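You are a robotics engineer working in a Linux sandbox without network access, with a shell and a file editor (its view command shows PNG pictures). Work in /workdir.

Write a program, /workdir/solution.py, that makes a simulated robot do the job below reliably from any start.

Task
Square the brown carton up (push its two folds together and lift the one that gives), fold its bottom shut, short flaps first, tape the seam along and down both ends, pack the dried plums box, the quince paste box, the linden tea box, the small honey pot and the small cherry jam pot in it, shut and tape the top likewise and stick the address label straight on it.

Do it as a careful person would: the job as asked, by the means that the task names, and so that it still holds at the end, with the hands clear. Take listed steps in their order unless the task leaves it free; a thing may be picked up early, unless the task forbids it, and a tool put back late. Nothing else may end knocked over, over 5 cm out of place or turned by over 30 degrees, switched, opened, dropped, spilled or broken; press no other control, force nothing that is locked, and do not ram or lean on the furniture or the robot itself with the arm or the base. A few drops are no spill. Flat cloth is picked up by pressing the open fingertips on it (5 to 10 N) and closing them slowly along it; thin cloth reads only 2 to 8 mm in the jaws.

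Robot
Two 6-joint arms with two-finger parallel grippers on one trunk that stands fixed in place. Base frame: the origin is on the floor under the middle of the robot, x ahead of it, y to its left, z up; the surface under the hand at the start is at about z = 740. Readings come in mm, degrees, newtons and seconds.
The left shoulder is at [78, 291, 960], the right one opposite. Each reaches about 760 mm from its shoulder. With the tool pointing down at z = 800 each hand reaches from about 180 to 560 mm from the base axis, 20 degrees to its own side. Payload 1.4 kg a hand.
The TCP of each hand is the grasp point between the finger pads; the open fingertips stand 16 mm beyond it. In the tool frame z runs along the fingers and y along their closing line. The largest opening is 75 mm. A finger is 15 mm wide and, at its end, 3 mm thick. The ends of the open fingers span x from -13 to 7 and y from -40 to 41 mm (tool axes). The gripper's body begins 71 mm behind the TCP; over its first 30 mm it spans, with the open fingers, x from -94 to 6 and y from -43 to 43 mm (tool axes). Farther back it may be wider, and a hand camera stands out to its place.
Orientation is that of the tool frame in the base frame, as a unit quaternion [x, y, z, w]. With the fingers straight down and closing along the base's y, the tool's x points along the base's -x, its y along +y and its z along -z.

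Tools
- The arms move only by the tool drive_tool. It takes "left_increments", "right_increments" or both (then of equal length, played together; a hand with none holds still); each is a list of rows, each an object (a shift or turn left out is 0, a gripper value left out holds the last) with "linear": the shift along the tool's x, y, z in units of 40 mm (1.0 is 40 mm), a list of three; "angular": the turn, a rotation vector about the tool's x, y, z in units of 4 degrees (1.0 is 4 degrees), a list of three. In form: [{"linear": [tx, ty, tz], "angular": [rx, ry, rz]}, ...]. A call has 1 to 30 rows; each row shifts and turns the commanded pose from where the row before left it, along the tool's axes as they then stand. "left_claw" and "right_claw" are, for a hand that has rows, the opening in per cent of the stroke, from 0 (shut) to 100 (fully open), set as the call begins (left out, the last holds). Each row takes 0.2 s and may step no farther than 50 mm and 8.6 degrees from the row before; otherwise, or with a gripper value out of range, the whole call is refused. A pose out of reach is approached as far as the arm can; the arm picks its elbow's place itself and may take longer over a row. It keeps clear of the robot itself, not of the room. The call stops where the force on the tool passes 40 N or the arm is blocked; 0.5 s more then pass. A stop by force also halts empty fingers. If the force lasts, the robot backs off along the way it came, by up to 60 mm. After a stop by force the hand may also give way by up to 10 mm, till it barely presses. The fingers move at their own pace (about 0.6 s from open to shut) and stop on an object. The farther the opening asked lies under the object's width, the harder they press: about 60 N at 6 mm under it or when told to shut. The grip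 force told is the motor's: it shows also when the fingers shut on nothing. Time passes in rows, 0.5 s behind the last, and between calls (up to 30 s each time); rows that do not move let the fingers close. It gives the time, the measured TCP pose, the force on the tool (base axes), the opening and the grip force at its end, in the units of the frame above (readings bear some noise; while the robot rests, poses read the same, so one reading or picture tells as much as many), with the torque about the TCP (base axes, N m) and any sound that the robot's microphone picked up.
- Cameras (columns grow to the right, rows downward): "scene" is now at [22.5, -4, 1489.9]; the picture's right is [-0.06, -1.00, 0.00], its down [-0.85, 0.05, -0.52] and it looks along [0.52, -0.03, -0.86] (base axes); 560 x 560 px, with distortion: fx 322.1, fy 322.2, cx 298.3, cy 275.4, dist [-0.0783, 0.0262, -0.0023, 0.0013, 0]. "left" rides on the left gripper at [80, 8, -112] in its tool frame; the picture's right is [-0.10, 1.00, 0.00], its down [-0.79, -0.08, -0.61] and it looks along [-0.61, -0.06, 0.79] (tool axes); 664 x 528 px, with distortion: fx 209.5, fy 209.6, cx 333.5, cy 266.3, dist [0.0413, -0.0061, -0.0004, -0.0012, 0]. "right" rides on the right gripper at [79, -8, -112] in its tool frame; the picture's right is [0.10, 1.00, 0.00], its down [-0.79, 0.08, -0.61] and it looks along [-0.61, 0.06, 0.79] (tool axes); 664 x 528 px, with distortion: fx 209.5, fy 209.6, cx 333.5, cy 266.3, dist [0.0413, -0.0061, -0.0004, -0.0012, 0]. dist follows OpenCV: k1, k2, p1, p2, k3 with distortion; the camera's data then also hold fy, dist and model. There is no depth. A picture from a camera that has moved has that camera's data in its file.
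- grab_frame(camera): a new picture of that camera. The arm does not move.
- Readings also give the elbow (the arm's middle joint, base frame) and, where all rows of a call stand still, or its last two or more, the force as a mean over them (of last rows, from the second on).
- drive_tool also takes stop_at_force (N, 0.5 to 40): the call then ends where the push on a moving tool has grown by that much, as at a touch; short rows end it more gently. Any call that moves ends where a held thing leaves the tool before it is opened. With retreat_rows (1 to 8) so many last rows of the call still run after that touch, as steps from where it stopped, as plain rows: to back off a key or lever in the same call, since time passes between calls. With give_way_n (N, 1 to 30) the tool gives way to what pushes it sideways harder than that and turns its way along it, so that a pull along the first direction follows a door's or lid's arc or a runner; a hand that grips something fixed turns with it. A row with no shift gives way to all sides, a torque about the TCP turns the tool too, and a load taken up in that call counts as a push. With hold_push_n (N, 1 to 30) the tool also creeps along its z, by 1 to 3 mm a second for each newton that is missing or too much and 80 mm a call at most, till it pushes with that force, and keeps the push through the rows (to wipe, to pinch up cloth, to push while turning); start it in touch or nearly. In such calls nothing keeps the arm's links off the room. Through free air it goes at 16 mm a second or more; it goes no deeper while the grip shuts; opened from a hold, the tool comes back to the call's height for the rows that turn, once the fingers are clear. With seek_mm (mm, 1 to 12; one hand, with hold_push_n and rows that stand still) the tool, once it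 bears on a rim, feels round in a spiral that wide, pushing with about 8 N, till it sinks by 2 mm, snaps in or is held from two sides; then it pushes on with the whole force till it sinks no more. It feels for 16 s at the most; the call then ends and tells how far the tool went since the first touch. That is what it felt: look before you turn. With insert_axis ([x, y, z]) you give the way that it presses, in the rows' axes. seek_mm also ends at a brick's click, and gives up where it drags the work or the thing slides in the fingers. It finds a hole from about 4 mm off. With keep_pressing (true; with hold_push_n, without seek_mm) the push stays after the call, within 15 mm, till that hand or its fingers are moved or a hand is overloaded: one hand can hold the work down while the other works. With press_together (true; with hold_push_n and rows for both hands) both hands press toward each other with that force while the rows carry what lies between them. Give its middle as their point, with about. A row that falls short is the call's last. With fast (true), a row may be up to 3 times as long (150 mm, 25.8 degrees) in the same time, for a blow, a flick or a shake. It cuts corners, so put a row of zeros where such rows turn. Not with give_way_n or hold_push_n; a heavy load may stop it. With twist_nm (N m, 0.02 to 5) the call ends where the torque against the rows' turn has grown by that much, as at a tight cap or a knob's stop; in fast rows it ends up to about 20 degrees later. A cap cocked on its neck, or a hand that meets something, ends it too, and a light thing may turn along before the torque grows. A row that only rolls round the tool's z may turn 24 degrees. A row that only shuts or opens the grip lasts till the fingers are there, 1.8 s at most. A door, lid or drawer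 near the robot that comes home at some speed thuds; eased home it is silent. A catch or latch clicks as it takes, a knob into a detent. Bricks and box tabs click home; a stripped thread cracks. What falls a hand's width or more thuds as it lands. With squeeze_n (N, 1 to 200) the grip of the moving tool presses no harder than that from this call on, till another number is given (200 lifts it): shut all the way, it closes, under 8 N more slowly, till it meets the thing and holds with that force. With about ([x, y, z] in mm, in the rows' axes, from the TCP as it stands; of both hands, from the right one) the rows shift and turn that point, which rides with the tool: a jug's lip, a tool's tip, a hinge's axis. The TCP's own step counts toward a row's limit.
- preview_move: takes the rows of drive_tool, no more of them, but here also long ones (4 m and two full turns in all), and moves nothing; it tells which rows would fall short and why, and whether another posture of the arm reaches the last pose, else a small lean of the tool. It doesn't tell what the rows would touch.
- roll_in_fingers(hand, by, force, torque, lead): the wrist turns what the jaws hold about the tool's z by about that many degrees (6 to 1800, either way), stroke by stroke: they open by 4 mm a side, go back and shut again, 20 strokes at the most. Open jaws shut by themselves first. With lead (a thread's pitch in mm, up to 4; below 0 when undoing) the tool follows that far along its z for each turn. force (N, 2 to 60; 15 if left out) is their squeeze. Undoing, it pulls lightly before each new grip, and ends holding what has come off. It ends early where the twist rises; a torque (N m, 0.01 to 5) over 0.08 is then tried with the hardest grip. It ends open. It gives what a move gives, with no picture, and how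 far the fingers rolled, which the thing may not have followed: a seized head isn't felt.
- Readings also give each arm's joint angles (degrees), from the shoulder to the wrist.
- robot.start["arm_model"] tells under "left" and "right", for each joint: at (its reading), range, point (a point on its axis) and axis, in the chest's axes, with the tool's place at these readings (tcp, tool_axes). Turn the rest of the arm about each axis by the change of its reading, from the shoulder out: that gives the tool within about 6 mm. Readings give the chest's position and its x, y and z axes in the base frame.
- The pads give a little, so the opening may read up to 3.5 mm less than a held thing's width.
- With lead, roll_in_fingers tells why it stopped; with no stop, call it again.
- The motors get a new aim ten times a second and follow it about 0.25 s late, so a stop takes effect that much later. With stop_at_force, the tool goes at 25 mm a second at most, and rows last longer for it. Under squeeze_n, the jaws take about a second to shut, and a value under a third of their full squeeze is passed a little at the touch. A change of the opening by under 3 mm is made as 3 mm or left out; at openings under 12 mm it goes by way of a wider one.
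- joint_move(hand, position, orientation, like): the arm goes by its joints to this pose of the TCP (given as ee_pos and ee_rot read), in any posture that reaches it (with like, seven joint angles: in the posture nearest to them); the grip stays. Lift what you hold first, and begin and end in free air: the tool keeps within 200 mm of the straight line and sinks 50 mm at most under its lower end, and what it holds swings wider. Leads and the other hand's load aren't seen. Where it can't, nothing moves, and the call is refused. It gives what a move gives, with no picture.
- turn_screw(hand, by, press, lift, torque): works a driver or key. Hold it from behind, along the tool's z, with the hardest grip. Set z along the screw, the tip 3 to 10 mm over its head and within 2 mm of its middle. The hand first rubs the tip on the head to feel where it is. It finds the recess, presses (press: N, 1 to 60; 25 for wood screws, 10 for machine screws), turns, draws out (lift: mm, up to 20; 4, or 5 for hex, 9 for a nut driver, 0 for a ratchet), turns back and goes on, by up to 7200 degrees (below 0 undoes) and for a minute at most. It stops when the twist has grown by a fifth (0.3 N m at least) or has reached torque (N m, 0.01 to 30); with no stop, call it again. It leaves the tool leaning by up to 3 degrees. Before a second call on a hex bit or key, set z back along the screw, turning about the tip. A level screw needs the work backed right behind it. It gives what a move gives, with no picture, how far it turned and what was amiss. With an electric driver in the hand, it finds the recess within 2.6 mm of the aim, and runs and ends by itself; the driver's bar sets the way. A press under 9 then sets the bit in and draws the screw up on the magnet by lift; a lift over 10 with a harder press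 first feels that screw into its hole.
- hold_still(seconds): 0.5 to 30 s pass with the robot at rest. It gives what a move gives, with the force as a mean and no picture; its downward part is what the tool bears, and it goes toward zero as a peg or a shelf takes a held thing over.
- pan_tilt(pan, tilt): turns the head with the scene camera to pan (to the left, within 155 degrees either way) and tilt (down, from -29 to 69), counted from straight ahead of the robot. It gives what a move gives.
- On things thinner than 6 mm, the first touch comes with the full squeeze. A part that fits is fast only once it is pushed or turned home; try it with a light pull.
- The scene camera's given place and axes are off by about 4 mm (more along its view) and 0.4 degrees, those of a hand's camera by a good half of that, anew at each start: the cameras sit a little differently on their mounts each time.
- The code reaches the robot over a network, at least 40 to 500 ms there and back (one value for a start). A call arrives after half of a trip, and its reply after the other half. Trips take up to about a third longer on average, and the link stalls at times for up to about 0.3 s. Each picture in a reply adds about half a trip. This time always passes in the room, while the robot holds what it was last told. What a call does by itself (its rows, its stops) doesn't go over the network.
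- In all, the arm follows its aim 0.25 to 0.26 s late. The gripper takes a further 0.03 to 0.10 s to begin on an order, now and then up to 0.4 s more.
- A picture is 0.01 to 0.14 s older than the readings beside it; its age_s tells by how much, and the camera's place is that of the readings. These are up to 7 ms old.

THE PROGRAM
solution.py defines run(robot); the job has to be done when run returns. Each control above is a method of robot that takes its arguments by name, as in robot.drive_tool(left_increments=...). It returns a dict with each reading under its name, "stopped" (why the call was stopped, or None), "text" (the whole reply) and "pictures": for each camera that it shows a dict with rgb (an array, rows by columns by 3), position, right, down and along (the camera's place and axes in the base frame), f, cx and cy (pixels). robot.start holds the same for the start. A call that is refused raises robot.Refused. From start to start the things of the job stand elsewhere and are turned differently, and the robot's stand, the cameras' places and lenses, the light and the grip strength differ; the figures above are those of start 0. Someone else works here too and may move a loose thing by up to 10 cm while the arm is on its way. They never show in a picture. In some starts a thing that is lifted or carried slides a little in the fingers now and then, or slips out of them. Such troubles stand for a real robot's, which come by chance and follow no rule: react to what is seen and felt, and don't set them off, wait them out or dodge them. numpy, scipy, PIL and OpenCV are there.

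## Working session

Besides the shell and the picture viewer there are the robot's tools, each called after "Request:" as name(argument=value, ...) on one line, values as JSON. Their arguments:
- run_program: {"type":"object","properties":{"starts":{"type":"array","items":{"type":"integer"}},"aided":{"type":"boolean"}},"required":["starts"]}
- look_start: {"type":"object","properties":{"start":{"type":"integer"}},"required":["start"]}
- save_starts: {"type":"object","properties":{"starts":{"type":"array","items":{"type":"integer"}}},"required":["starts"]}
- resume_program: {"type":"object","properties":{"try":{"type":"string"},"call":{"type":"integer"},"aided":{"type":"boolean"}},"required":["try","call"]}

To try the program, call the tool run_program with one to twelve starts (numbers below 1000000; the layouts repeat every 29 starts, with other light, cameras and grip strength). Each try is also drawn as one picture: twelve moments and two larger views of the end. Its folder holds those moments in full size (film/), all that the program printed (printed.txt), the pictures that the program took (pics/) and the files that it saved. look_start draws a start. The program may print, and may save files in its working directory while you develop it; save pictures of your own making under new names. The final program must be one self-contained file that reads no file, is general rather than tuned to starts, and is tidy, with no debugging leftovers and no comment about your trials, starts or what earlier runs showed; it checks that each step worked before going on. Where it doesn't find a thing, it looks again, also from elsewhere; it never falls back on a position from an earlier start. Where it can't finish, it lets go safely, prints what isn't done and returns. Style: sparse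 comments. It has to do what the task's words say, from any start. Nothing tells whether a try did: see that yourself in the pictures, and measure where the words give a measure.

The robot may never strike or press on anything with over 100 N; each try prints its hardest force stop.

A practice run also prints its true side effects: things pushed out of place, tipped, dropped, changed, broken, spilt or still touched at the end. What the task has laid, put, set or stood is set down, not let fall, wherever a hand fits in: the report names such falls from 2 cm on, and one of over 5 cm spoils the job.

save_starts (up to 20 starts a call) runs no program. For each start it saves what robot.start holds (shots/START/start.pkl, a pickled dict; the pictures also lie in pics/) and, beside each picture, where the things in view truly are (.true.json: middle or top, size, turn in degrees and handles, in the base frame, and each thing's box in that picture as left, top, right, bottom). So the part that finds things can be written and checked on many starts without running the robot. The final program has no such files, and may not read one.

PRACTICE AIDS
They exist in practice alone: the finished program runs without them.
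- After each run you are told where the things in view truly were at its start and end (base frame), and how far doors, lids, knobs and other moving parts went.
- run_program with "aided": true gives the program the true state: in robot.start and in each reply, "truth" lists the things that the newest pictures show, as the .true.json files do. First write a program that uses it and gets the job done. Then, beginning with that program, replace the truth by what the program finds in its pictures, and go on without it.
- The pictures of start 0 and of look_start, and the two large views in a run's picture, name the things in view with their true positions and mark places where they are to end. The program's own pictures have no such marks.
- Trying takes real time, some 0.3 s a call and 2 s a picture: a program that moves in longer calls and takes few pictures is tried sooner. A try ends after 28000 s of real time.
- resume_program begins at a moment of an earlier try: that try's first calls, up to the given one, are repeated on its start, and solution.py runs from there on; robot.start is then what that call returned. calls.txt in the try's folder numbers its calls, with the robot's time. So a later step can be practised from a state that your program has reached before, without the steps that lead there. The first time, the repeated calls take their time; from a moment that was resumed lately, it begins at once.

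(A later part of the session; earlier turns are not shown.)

```bash
cd /workdir && cat src/a_core.py src/b_motion.py
```

```text
import itertools

import cv2
import numpy as np
from scipy import ndimage
from scipy.spatial.transform import Rotation, Slerp

TABLE = 740.0
X, Y, Z = np.eye(3)
SIDES = ('left', 'right')
SIGN = {'left': 1, 'right': -1}
JOINTS = [0, 1, 3, 4, 5, 6]
STIFFNESS = np.array([80., 80, 80, 10, 10, 10])          # N m per radian
UPPER_ARM, FOREARM, HAND_LINK, ELBOW_KINK = 264., 252.2, 74., 13.76
WRIST = np.array([-44., 0, -166.3])                      # where the last two joint axes meet, in the tool frame
DEADBAND = np.array([.22, .9, .72, .7, .8, .58])         # degrees that friction holds a joint back
MOST_BIAS = np.array([2., 2.5, 2.5, 7, 7, 6])
LINK_BALLS = 17


class Trouble(Exception):
    pass


# ---------------------------------------------------------------- geometry

def unit(v):
    return np.asarray(v, float) / np.linalg.norm(v)


def turn(axis, degrees):
    x, y, z = unit(axis)
    c, s = np.cos(np.radians(degrees)), np.sin(np.radians(degrees))
    k = 1 - c
    return np.array([[c + x * x * k, x * y * k - z * s, x * z * k + y * s],
                     [x * y * k + z * s, c + y * y * k, y * z * k - x * s],
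                     [x * z * k - y * s, y * z * k + x * s, c + z * z * k]])


def frame(place=(0, 0, 0), axes=np.eye(3)):
    pose = np.eye(4)
    pose[:3, :3], pose[:3, 3] = axes, place
    return pose


def apply(pose, points):
    return np.asarray(points, float) @ pose[:3, :3].T + pose[:3, 3]


def inverse(pose):
    return frame(-pose[:3, :3].T @ pose[:3, 3], pose[:3, :3].T)


def swing(point, axis, degrees):
    axes = turn(axis, degrees)
    return frame(point - axes @ np.asarray(point, float), axes)


def nudge(pose, step):
    """The pose shifted by step[:3] mm and turned in place by step[3:] degrees, in base axes."""
    return frame(pose[:3, 3] + step[:3], cv2.Rodrigues(np.radians(step[3:]))[0] @ pose[:3, :3])


def gap(a, b):
    """The step that nudges pose a to pose b."""
    spin = Rotation.from_matrix(b[:3, :3] @ a[:3, :3].T).as_rotvec(degrees=True)
    return np.r_[b[:3, 3] - a[:3, 3], spin]


def pointing(along, closing):
    """Tool axes with the fingers along one direction, closing along another."""
    z = unit(along)
    y = unit(closing - z * (z @ closing))
    return np.c_[np.cross(y, z), y, z]


def line(a, b, mm=10., degrees=None):
    step = gap(a, b)
    count = max(1, np.linalg.norm(step[:3]) / mm, np.linalg.norm(step[3:]) / (degrees or min(7, mm / 3)))
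    return [nudge(a, step * t) for t in np.linspace(0, 1, int(np.ceil(count)) + 1)[1:]]


def route(poses, mm=10., degrees=None):
    return [p for a, b in zip(poses, poses[1:]) for p in line(a, b, mm, degrees)]


def wrap(degrees, period=360.):
    return (degrees + period / 2) % period - period / 2


def heading(v):
    return np.degrees(np.arctan2(v[1], v[0]))


def level(degrees):
    return np.array([np.cos(np.radians(degrees)), np.sin(np.radians(degrees)), 0])


DOWN = pointing(-Z, Y)


# ---------------------------------------------------------------- arms

class Arm:
    """One arm. Poses and joint angles are true ones unless they are called read or sent."""

    def __init__(self, start, side):
        model = start['arm_model'][side]
        chest = frame(start['chest position'], Rotation.from_matrix(np.array(start['chest axes']).T).as_matrix())
        self.side = side
        self.zero = np.array(model['at'])[JOINTS]
        self.limits = np.array(model['range'])[JOINTS] + [2, -2]
        self.limits[2, 0] = 22
        self.points = apply(chest, np.array(model['point'])[JOINTS])
        self.axes = np.array([unit(chest[:3, :3] @ a) for a in np.array(model['axis'])[JOINTS]])
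        self.tool = chest @ frame(model['tcp'], Rotation.from_matrix(np.array(model['tool_axes']).T).as_matrix())
        self.offset, self.busy = np.zeros(6), False
        self.weight, self.middle, self.load = 0., np.zeros(3), np.zeros((0, 4))      # what is held, in the tool frame
        self.read(start)
        self.lens = inverse(self.read_pose) @ camera_pose(start['pictures'][side])
        self.reset()

    def read(self, reply):
        self.read_pose = frame(reply[self.side + '_ee_pos'], Rotation.from_quat(reply[self.side + '_ee_rot']).as_matrix())
        self.read_q = np.array(reply[self.side + '_joint angles'])[JOINTS]
        self.width = reply[self.side + '_gripper_width']

    def reset(self):
        self.sent, self.sent_q = self.read_pose, self.read_q
        self.aim, self.rub, self.lead, self.bias = self.q, np.zeros(6), np.zeros(6), np.zeros(6)
        self.anchored = False

    @property
    def q(self):
        return self.read_q + self.offset

    @property
    def pose(self):
        return self.forward(self.q) @ inverse(self.forward(self.read_q)) @ self.read_pose

    @property
    def goal(self):
        return self.forward(self.aim)

    def links(self, q):
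        """Tool pose, joint places and joint axes for one or many sets of joint angles."""
        angles = np.radians(np.asarray(q) - self.zero)
        pose = np.broadcast_to(np.eye(4), (*angles.shape[:-1], 4, 4)).copy()
        axes, place, points, directions = pose[..., :3, :3], pose[..., :3, 3], [], []
        for point, axis, angle in zip(self.points, self.axes, np.moveaxis(angles, -1, 0)):
            points.append(axes @ point + place)
            directions.append(axes @ axis)
            cross, angle = np.cross(np.eye(3), axis), angle[..., None, None]
            axes[:] = axes @ (np.eye(3) + np.sin(angle) * cross + (1 - np.cos(angle)) * (cross @ cross))
            place[:] = points[-1] - axes @ point
        return pose @ self.tool, np.stack(points, -2), np.stack(directions, -2)

    def forward(self, q):
        return self.links(q)[0]

    def balls(self, q):
        """The room that hand, load and arm take, for each row of joint angles."""
        poses, points, _ = self.links(np.reshape(q, (-1, 6)))
        hand = np.vstack([hand_balls(self.width), self.load])
        centres = hand[:, :3] @ poses[:, :3, :3].transpose(0, 2, 1) + poses[:, None, :3, 3]
        wrist = poses[:, :3, 3] + poses[:, :3, :3] @ WRIST
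        shoulder, elbow, knuckle = points[:, 1], points[:, 2], points[:, 3]
        side = np.cross(Z, (wrist - self.points[0]) / np.hypot(*(wrist - self.points[0]).T[:2])[:, None])
        kink = elbow + (knuckle - elbow) * .056 + np.cross(knuckle - elbow, side) * .231
        motor = np.cross(wrist - knuckle, side) / HAND_LINK * 60
        bones = ((shoulder - Z * 40, elbow, 7), (kink, knuckle, 7), (knuckle + motor * .35, wrist + motor, 3))
        centres = np.concatenate([*[np.linspace(a, b, n, axis=1) for a, b, n in bones], centres], 1)
        radii = np.r_[np.repeat([42., 38, 35], [7, 7, 3]), hand[:, 3]]
        return np.concatenate([centres, np.broadcast_to(radii[:, None], (len(poses), len(radii), 1))], -1)

    def jacobian(self, q, point=(0, 0, 0)):
        pose, points, directions = self.links(q)
        point = apply(pose, point)
        return pose, np.vstack([np.cross(directions, point - points).T, directions.T])

    def joints(self, poses):
        """Joint angles for many poses, and how many degrees each pose is from the nearest limit."""
        poses = np.asarray(poses)
        axes = poses[..., :3, :3]
        wrist = poses[..., :3, 3] + axes @ WRIST - self.points[0] * [1, 1, 0]
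        pan = np.arctan2(wrist[..., 1], wrist[..., 0])
        out = np.stack([np.cos(pan), np.sin(pan), 0 * pan], -1)
        side = np.cross(Z, out)
        along = axes[..., 2]
        dip = np.arctan2(-along[..., 2], (along * out).sum(-1))
        reach = np.hypot(wrist[..., 0], wrist[..., 1]) - 20 - HAND_LINK * np.cos(dip)
        rise = wrist[..., 2] - self.points[1, 2] + HAND_LINK * np.sin(dip)
        span = np.hypot(reach, rise)
        bend = np.arccos(np.clip((span ** 2 - UPPER_ARM ** 2 - FOREARM ** 2) / (2 * UPPER_ARM * FOREARM), -1, 1))
        shoulder = np.arctan2(reach, rise) - np.arctan2(FOREARM * np.sin(bend), UPPER_ARM + FOREARM * np.cos(bend))
        below = -out * np.sin(dip)[..., None] - Z * np.cos(dip)[..., None]
        roll = np.arctan2(-(below * axes[..., 1]).sum(-1), (below * axes[..., 0]).sum(-1))
        sway = np.arcsin(np.clip((along * side).sum(-1), -1, 1))
        mirror = -SIGN[self.side]
        q = np.degrees(np.stack([pan * mirror, shoulder, bend, dip - shoulder - bend, -sway * mirror, roll * mirror], -1))
        q = wrap(q + [0, 0, ELBOW_KINK, 90 - ELBOW_KINK, 90, 0])
        read = q - self.offset
        return q, np.minimum(read - self.limits[:, 0], self.limits[:, 1] - read).min(-1)

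    def solve(self, poses):
        """Joint angles for a pose or a path, or None where any of it is out of reach."""
        q, room = self.joints(poses)
        return q if room.min() >= 0 else None

    def give(self, q, force, point=(0, 0, 0)):
        """How far the command has to lead the joints to exert a force (and a torque, in N mm) at a point of the tool."""
        return np.degrees(self.jacobian(q, point)[1][:len(force)].T @ force / 1000 / STIFFNESS)

    def correct(self, point=None, normal=None, gain=.7):
        """Adds the joints' error to the command, except for what a surface that the point bears on accounts for."""
        error = self.aim - self.q
        if normal is not None:
            lever = normal @ self.jacobian(self.q, point)[1][:3]
            error = error - lever / STIFFNESS * (lever @ error) / (lever @ (lever / STIFFNESS))
        self.bias = np.clip(self.bias + gain * error, -MOST_BIAS, MOST_BIAS)

    def rows(self, path, leads):
        """Rows for a joint path; the command runs ahead of each joint by its friction."""
        rows = []
        for q, lead in zip(path, leads):
            self.rub = np.clip(self.rub + (q - self.aim) / .15, -1, 1)
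            self.aim, self.lead = q, lead
            if self.weight:
                lead = lead + self.give(q, Z * self.weight, self.middle)
            low, high = (self.limits + [-1.5, 1.5]).T
            self.sent_q = np.clip(q - self.offset + lead + self.bias + self.rub * (DEADBAND + .15 * np.abs(lead)), low, high)
            steps = []
            for pose in line(self.sent, self.forward(self.sent_q), 48, 8.4):
                step = gap(self.sent, pose).reshape(2, 3) @ self.sent[:3, :3]
                steps.append({'linear': (step[0] / 40).tolist(), 'angular': (step[1] / 4).tolist()})
                self.sent = pose
            rows.append(steps)
        return rows


def camera_pose(picture):
    axes = np.c_[picture['right'], picture['down'], picture['along']]
    return frame(picture['position'], Rotation.from_matrix(axes).as_matrix())


# ---------------------------------------------------------------- room taken by the arms

def chain(a, b, radius, count):
    return np.c_[np.linspace(a, b, count), np.broadcast_to(radius, count)]


def hand_balls(width):
    """The hand as balls (x, y, z, radius) in the tool frame."""
    parts = [chain([-44, 0, -105], [-44, 0, -185], 32, 4),
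             chain([0, 0, -125], [70, 0, -122], 10, 5), chain([83, 0, -118], [83, 0, -118], 24, 1)]
    for y in (-30, -10, 10, 30):
        parts.append(chain([-7, y, -78], [-81, y, -78], 15, 5))
    for z, back, thick in ((13, -9, 3), (4, -14, 6), (-7, -23, 9), (-20, -35, 12), (-36, -57, 17), (-54, -94, 23)):
        r = thick / 2
        for side in (-1, 1):
            y = side * (width / 2 + r)
            parts.append(chain([6 - r, y, z], [back + r, y, z], r, 3 + (z < -30) + (z < -50)))
    return np.vstack(parts)


def box_distance(balls, pose, half):
    reach = np.abs((balls[..., :3] - pose[:3, 3]) @ pose[:3, :3]) - half
    return np.linalg.norm(np.maximum(reach, 0), axis=-1) + np.minimum(reach.max(-1), 0) - balls[..., 3]


def ball_distance(a, b):
    between = np.linalg.norm(a[..., :, None, :3] - b[..., None, :, :3], axis=-1) - a[..., :, None, 3] - b[..., None, :, 3]
    return between.min((-1, -2))


def block(pose, size):
    return pose, np.asarray(size, float) / 2


BODY = [block(frame([31, 0, 872]), [208, 830, 40]), block(frame([-37, 0, 1200]), [90, 90, 700])]
from a_core import *


# ---------------------------------------------------------------- moving

class Mover:
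    """Both arms, and the blocks that free moves keep clear of."""

    def __init__(self, robot):
        self.robot, self.reply = robot, robot.start
        self.arms = {side: Arm(robot.start, side) for side in SIDES}
        self.left, self.right = self.arms['left'], self.arms['right']
        self.blocks = {'table': [block(frame([650, 0, TABLE - 50]), [800, 2000, 100])]}
        self.dice = np.random.default_rng(0)

    def take(self, reply):
        self.reply = reply
        for arm in self.arms.values():
            arm.read(reply)
        return reply

    def other(self, arm):
        return self.right if arm is self.left else self.left

    def self_room(self, balls):
        body = np.min([box_distance(balls[:, 10:], *b).min(-1) for b in BODY], 0)
        return np.minimum(body - 31, ball_distance(balls[:, LINK_BALLS:], balls[:, :5]) - 15)

    def room(self, arm, q, margin=20, ignore=(), alone=False):
        """For each row of joint angles, the clearance in mm beyond the margins."""
        balls = arm.balls(q)
        room = [self.self_room(balls)]
        if not alone:
            other = self.other(arm)
            room.append(ball_distance(balls, other.balls(other.aim)) - 35)
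        for name, blocks in self.blocks.items():
            if name not in ignore:
                room += [box_distance(balls, *b).min(-1) - margin for b in blocks]
        return np.min(room, 0)

    def drive(self, paths, leads=None, rest=2, **options):
        """Plays joint paths, one for each arm that moves; False if a force stopped them."""
        count = max(map(len, paths.values())) + rest
        saved = {arm: dict(vars(arm)) for arm in paths}
        steps = {}
        for arm, path in paths.items():
            lead = (leads or {}).get(arm, [arm.lead])
            steps[arm] = arm.rows(padded(path, count), padded(lead, count))
        rows = {arm: [] for arm in paths}
        for i in range(count):
            longest = max(len(s[i]) for s in steps.values())
            for arm in paths:
                rows[arm] += steps[arm][i] + [{}] * (longest - len(steps[arm][i]))
        count = len(rows[arm])
        for i, part in enumerate(np.array_split(np.arange(count), -(-count // 30))):
            call = {arm.side + '_increments': [rows[arm][k] for k in part] for arm in paths}
            verdict = self.robot.preview_move(**call)['text']
            if 'fall short' in verdict:
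                for arm in paths:
                    vars(arm).update(saved[arm])
                    if i:
                        arm.read(self.reply)
                        arm.reset()
                        self.anchor(arm)
                raise Trouble(verdict)
            reply = self.take(self.robot.drive_tool(**call, **options))
            if reply['stopped']:
                for arm in self.arms.values():
                    arm.reset()
                return False
        return True

    def anchor(self, arm):
        """Makes the robot's commanded pose known again; for a hand in free air."""
        arm.sent = arm.forward(arm.sent_q)
        spin = Rotation.from_matrix(arm.sent[:3, :3]).as_quat()
        self.take(self.robot.joint_move(hand=arm.side, position=arm.sent[:3, 3].tolist(), orientation=spin.tolist()))
        arm.anchored = True

    def push(self, *moves, **options):
        """Each move is (arm, poses) or (arm, poses, forces that the tool is to exert along them)."""
        paths, leads = {}, {}
        for arm, poses, *forces in moves:
            paths[arm] = arm.solve(poses)
            if paths[arm] is None:
                raise Trouble('the %s hand cannot reach along its path' % arm.side)
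            forces = np.asarray(forces[0] if forces else np.zeros(3), float)
            forces = np.broadcast_to(forces, (len(poses), forces.shape[-1]))
            leads[arm] = [arm.give(q, force) for q, force in zip(paths[arm], forces)]
        return self.drive(paths, leads, **options)

    def follow(self, arm, poses, forces=np.zeros(3), point=None, normals=None, step=3):
        """Like push, but a few rows at a time, correcting as it goes."""
        forces = np.broadcast_to(forces, (len(poses), np.shape(forces)[-1]))
        for i in range(0, len(poses), step):
            last = min(i + step, len(poses)) - 1
            if not self.push((arm, poses[i:i + step], forces[i:i + step]), rest=0):
                return False
            arm.correct(point, None if normals is None else normals[last])
        return True

    def slide(self, arm, *poses, mm=12, **options):
        return self.push((arm, route([arm.goal, *poses], mm)), **options)

    def travel(self, arm, pose, margin=20, ignore=(), pace=6):
        """A free move around the known blocks."""
        goal = arm.solve(pose) if np.ndim(pose) == 2 else np.array(pose, float)
        if goal is None:
            raise Trouble('the %s hand cannot reach a pose' % arm.side)
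        ends = np.minimum(self.room(arm, [arm.aim, goal], margin, ignore), 0)

        def free(a, b):
            path = joint_line(a, b, 2.5)
            near = np.linalg.norm(arm.forward(path)[:, None, :3, 3] - arm.forward([arm.aim, goal])[:, :3, 3], axis=-1)
            return (self.room(arm, path, margin, ignore) >= np.minimum(ends - 2 + near / 5, 0).min(-1)).all()

        for stops in self.detours(arm, goal, free):
            arm.bias = np.zeros(6)
            path = np.vstack([joint_line(a, b, pace) for a, b in zip(stops, stops[1:])])
            if not self.drive({arm: path}, {arm: [np.zeros(6)]}):
                raise Trouble('the %s hand met something on its way' % arm.side)
            if not arm.anchored:
                self.anchor(arm)
            return
        raise Trouble('no free way for the %s hand' % arm.side)

    def detours(self, arm, goal, free):
        start = arm.aim
        if free(start, goal):
            yield [start, goal]
        spread = self.dice.normal(size=(500, 6)) * [14, 18, 20, 22, 15, 20] * self.dice.uniform(.3, 2, (500, 1))
        vias = start + (goal - start) * self.dice.uniform(size=(500, 1)) + spread + [0, -10, -8, 0, 0, 0]
        vias = np.clip(vias, *(arm.limits + arm.offset[:, None] + [3, -3]).T)
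        vias = vias[self.room(arm, vias) > 0]
        cost = sum(np.linalg.norm((vias - end) * [1.5, 1.5, 1, .7, .5, .3], axis=1) for end in (start, goal))
        outs, ins = [], []
        for via in vias[np.argsort(cost)]:
            leaves, arrives = free(start, via), free(via, goal)
            if leaves and arrives:
                yield [start, via, goal]
            outs += [via] * int(leaves)
            ins += [via] * int(arrives)
        for a, b in itertools.product(outs[:20], ins[:20]):
            if free(a, b):
                yield [start, a, b, goal]

    def grip(self, arm, mm, **options):
        self.take(self.robot.drive_tool(**{arm.side + '_increments': [{}], arm.side + '_claw': mm / .75}, **options))
        return arm.width

    def settle(self, arm, mm=1.5, times=4):
        """Takes out what friction and sag have left of the error, in free air."""
        for _ in range(times):
            error = arm.aim - arm.q
            if np.linalg.norm(gap(arm.pose, arm.goal) * [1, 1, 1, 1.5, 1.5, 1.5]) < mm:
                return
            off = np.abs(error) > .12
            turned = off & (arm.rub * error < 0)
            arm.bias = arm.bias + error * (off & ~turned) * .9
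            arm.rub = np.where(off, np.sign(error), arm.rub)
            self.drive({arm: [arm.aim]}, rest=1)


def padded(rows, count):
    return list(rows) + [rows[-1]] * (count - len(rows))


def joint_line(a, b, degrees):
    return np.linspace(a, b, int(np.abs((b - a) * [1.3, 1.3, 1, .8, .8, .6]).max() / degrees) + 2)[1:]
```

```bash
cd /workdir && cat src/c_stroke.py src/d_view.py
```

```text
from b_motion import *


# ---------------------------------------------------------------- choosing how to hold the tool

TIP = np.array([-1., 0, 15])


def attitudes():
    leans = [(0, 0)] + [(lean, way) for lean in range(12, 85, 12) for way in np.arange(0, 360, 360 / round(lean / 2.6))]
    return np.array([turn(level(way), lean) @ DOWN @ turn(Z, roll) for lean, way in leans for roll in range(0, 360, 15)])


ATTITUDES = attitudes()


def place_tool(axes, points, point=TIP):
    poses = np.tile(np.eye(4), (len(axes), 1, 1))
    poses[:, :3, :3], poses[:, :3, 3] = axes, points - axes @ point
    return poses


def stroke_room(mover, arm, poses, blocks, point=TIP, ignore=('carton',)):
    """How good each pose is for touching something at a point of the tool: clearance in mm, capped."""
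    q, reach = arm.joints(poses)
    score = np.full(len(poses), -99.)
    good = np.flatnonzero(reach > 2)
    if len(good):
        balls = arm.balls(q[good])
        away = np.linalg.norm(balls[0, :, :3] - apply(poses[good[0]], point), axis=1)
        excused = np.clip(16 - away / 5, 0, None) + 99 * (away < 10)
        near = np.min([(box_distance(balls, *b) + excused).min(-1) for b in blocks], 0)
        far = mover.room(arm, q[good], 0, ignore, alone=not mover.other(arm).busy)
        score[good] = np.minimum.reduce([near, far + 10, reach[good] * 1.5, np.full(len(good), 22)])
    return q, score


def plan_stroke(mover, arm, keys, point=TIP, ignore=('carton',)):
    """Tool axes for each key (a place for the point, and the blocks about it), turning as little as it can."""
    layers, total = [], None
    for place, blocks in keys:
        q, score = stroke_room(mover, arm, place_tool(ATTITUDES, place, point), blocks, point, ignore)
        best = np.argsort(-score + np.abs(q - [0, 30, 90, 20, 90, 0]) @ [0, .01, .01, .02, .03, .01])[:500]
        best = best[score[best] > -99]
        if not len(best):
            raise Trouble('the %s hand cannot reach a place' % arm.side)
        q, cost = q[best], (22 - score[best]) ** 2 / 10
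        back = None
        if layers:
            change = np.linalg.norm((q[:, None] - layers[-1][1]) * [1, 1, 1, 1, 1, .6], axis=-1)
            steps = total + (change / 15) ** 2
            back, cost = steps.argmin(1), cost + steps.min(1)
        layers.append((best, q, back, score[best]))
        total = cost
    pick, axes, scores = total.argmin(), [], []
    for best, _, back, score in layers[::-1]:
        axes.insert(0, ATTITUDES[best[pick]])
        scores.insert(0, score[pick])
        pick = None if back is None else back[pick]
    return np.array(axes), np.array(scores)


def blend(axes, marks, values):
    return Slerp(marks, Rotation.from_matrix(axes))(np.clip(values, marks[0], marks[-1])).as_matrix()


# ---------------------------------------------------------------- the standing carton

HALF = np.array([111.7, 76.5, 50.5])      # to the middle of the card; x runs along the seam
FLAP, CARD = 75.5, 3.5
SHORT_FLAPS, LONG_FLAPS = ((1, 0), (-1, 0)), ((0, 1), (0, -1))


def flap_frame(box, flap, angle, end=1):
    """At the hinge: x along it, y out of the flap's outer face, z toward its free edge."""
    out = np.array([*flap, 0.])
    hinge = out * HALF + Z * end * (HALF[2] - CARD * abs(flap[0]))
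    c, s = np.cos(np.radians(angle)), np.sin(np.radians(angle))
    y, z = out * c + Z * end * s, Z * end * c - out * s
    return box @ frame(hinge, np.c_[np.cross(y, z), y, z])


def panels(box, angles):
    """The walls and the upper flaps as blocks."""
    blocks = []
    for flap in SHORT_FLAPS + LONG_FLAPS:
        width = 2 * HALF[abs(flap[0])]
        blocks.append(block(flap_frame(box, flap, 0) @ frame([0, 0, -88]), [width + CARD, CARD, 176]))
        blocks.append(block(flap_frame(box, flap, angles[flap]) @ frame([0, 0, FLAP / 2]), [width - 9, CARD, FLAP]))
    return blocks


def screen(point, normal, thick=16):
    """An upright partition that keeps two hands apart."""
    return block(frame(point + Z * 200, turn(Z, heading(normal))), [thick, 420, 600])


def best_hold(mover, arms, holds, stages, ignore=('carton',), point=np.zeros(3), excuse=30, penalty=0.):
    """The arm and the tool pose, relative to a moving thing, that leave the most room over all its stages.

    A stage is (pose of the thing, mm that the tool stands back, blocks about it). Parts of the hand within excuse of the point may touch."""
    best = (-np.inf, None, None)
    for arm in arms:
        q, reach = arm.joints(np.array([pose @ holds @ frame(-Z * back) for pose, back, _ in stages]))
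        score = np.minimum(reach.min(0) * 1.5, 22) - 99 * (np.abs(np.diff(q, axis=0)).max((0, 2), initial=0) > 90)
        good = np.flatnonzero(score > 3)
        if not len(good):
            continue
        away = np.linalg.norm(hand_balls(arm.width)[:, :3] - point, axis=1) < excuse
        excused = np.r_[np.zeros(LINK_BALLS), away * 99., np.zeros(len(arm.load))]
        for row, (_, _, blocks) in zip(q[:, good], stages):
            balls = arm.balls(row)
            near = [(box_distance(balls, *b) + excused).min(-1) + 8 for b in blocks]
            score[good] = np.min([score[good], mover.room(arm, row, 0, ignore, alone=not mover.other(arm).busy) + 10, *near], 0)
        score = score - penalty - np.abs(q - [0, 30, 90, 20, 90, 0]).mean(0) @ [0, .005, .005, .01, .015, .005]
        pick = good[score[good].argmax()]
        best = max(best, (score[pick], arm, holds[pick]), key=lambda b: b[0])
    return best


def flap_holds(flap):
    """Pinches of a long flap's ends, in its frame."""
    return np.array([frame([along, 0, radius], turn(Y, slant * np.sign(along)) @ pointing(-Z, Y * flip))
                     for along in (-97, 97) for slant in range(40, 111, 10) for flip in (1, -1) for radius in (58, 46)])
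from c_stroke import *


# ---------------------------------------------------------------- pictures

class View:
    """A picture with its camera's true pose. Colours are log ratios to the table's green: red/green, blue/green, green."""

    def __init__(self, picture, pose, hidden=np.zeros((0, 4))):
        self.pose, self.hidden = pose, hidden
        self.focal, self.middle = np.array([picture['f'], picture['fy']]), np.array([picture['cx'], picture['cy']])
        self.dist = np.array(picture['dist'], float)
        self.rgb = cv2.GaussianBlur(np.asarray(picture['rgb'], np.float32), (0, 0), .6) + 6
        red, green, blue = np.log(self.rgb).transpose(2, 0, 1)
        colour = np.dstack([red - green, blue - green, green])
        greenish = colour[(colour[..., 0] < -.1) & (colour[..., 1] < -.03) & (green > 3.6)]
        self.green = np.median(greenish, 0) if len(greenish) > 500 else np.array([-.25, -.2, 4.8])
        self.colour = (colour - self.green).astype(np.float32)

    def project(self, points, pose=None):
        pose = self.pose if pose is None else pose
        v = (np.asarray(points, float) - pose[:3, 3]) @ pose[:3, :3]
        x, y = np.moveaxis(v[..., :2] / np.maximum(v[..., 2:], 1e-3), -1, 0)
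        k1, k2, p1, p2, k3 = self.dist
        r = np.minimum(x * x + y * y, 5)
        bent = np.stack([x * k + 2 * p1 * x * y + p2 * (r + 2 * x * x), y * k + 2 * p2 * x * y + p1 * (r + 2 * y * y)], -1)
        return bent * self.focal + self.middle

    def read(self, layer, pixels, outside=np.nan):
        flat = np.clip(pixels, -9, 9999).astype(np.float32).reshape(-1, 2)
        rows = np.pad(flat, ((0, -len(flat) % 1024), (0, 0))).reshape(-1, 1024, 2)
        values = cv2.remap(layer, rows, None, cv2.INTER_LINEAR, borderValue=(outside,) * 4)
        return values.reshape(-1, *layer.shape[2:])[:len(flat)].reshape(*pixels.shape[:-1], *layer.shape[2:])

    def at(self, layer, points, outside=np.nan):
        return self.read(layer, self.project(points), outside)
```

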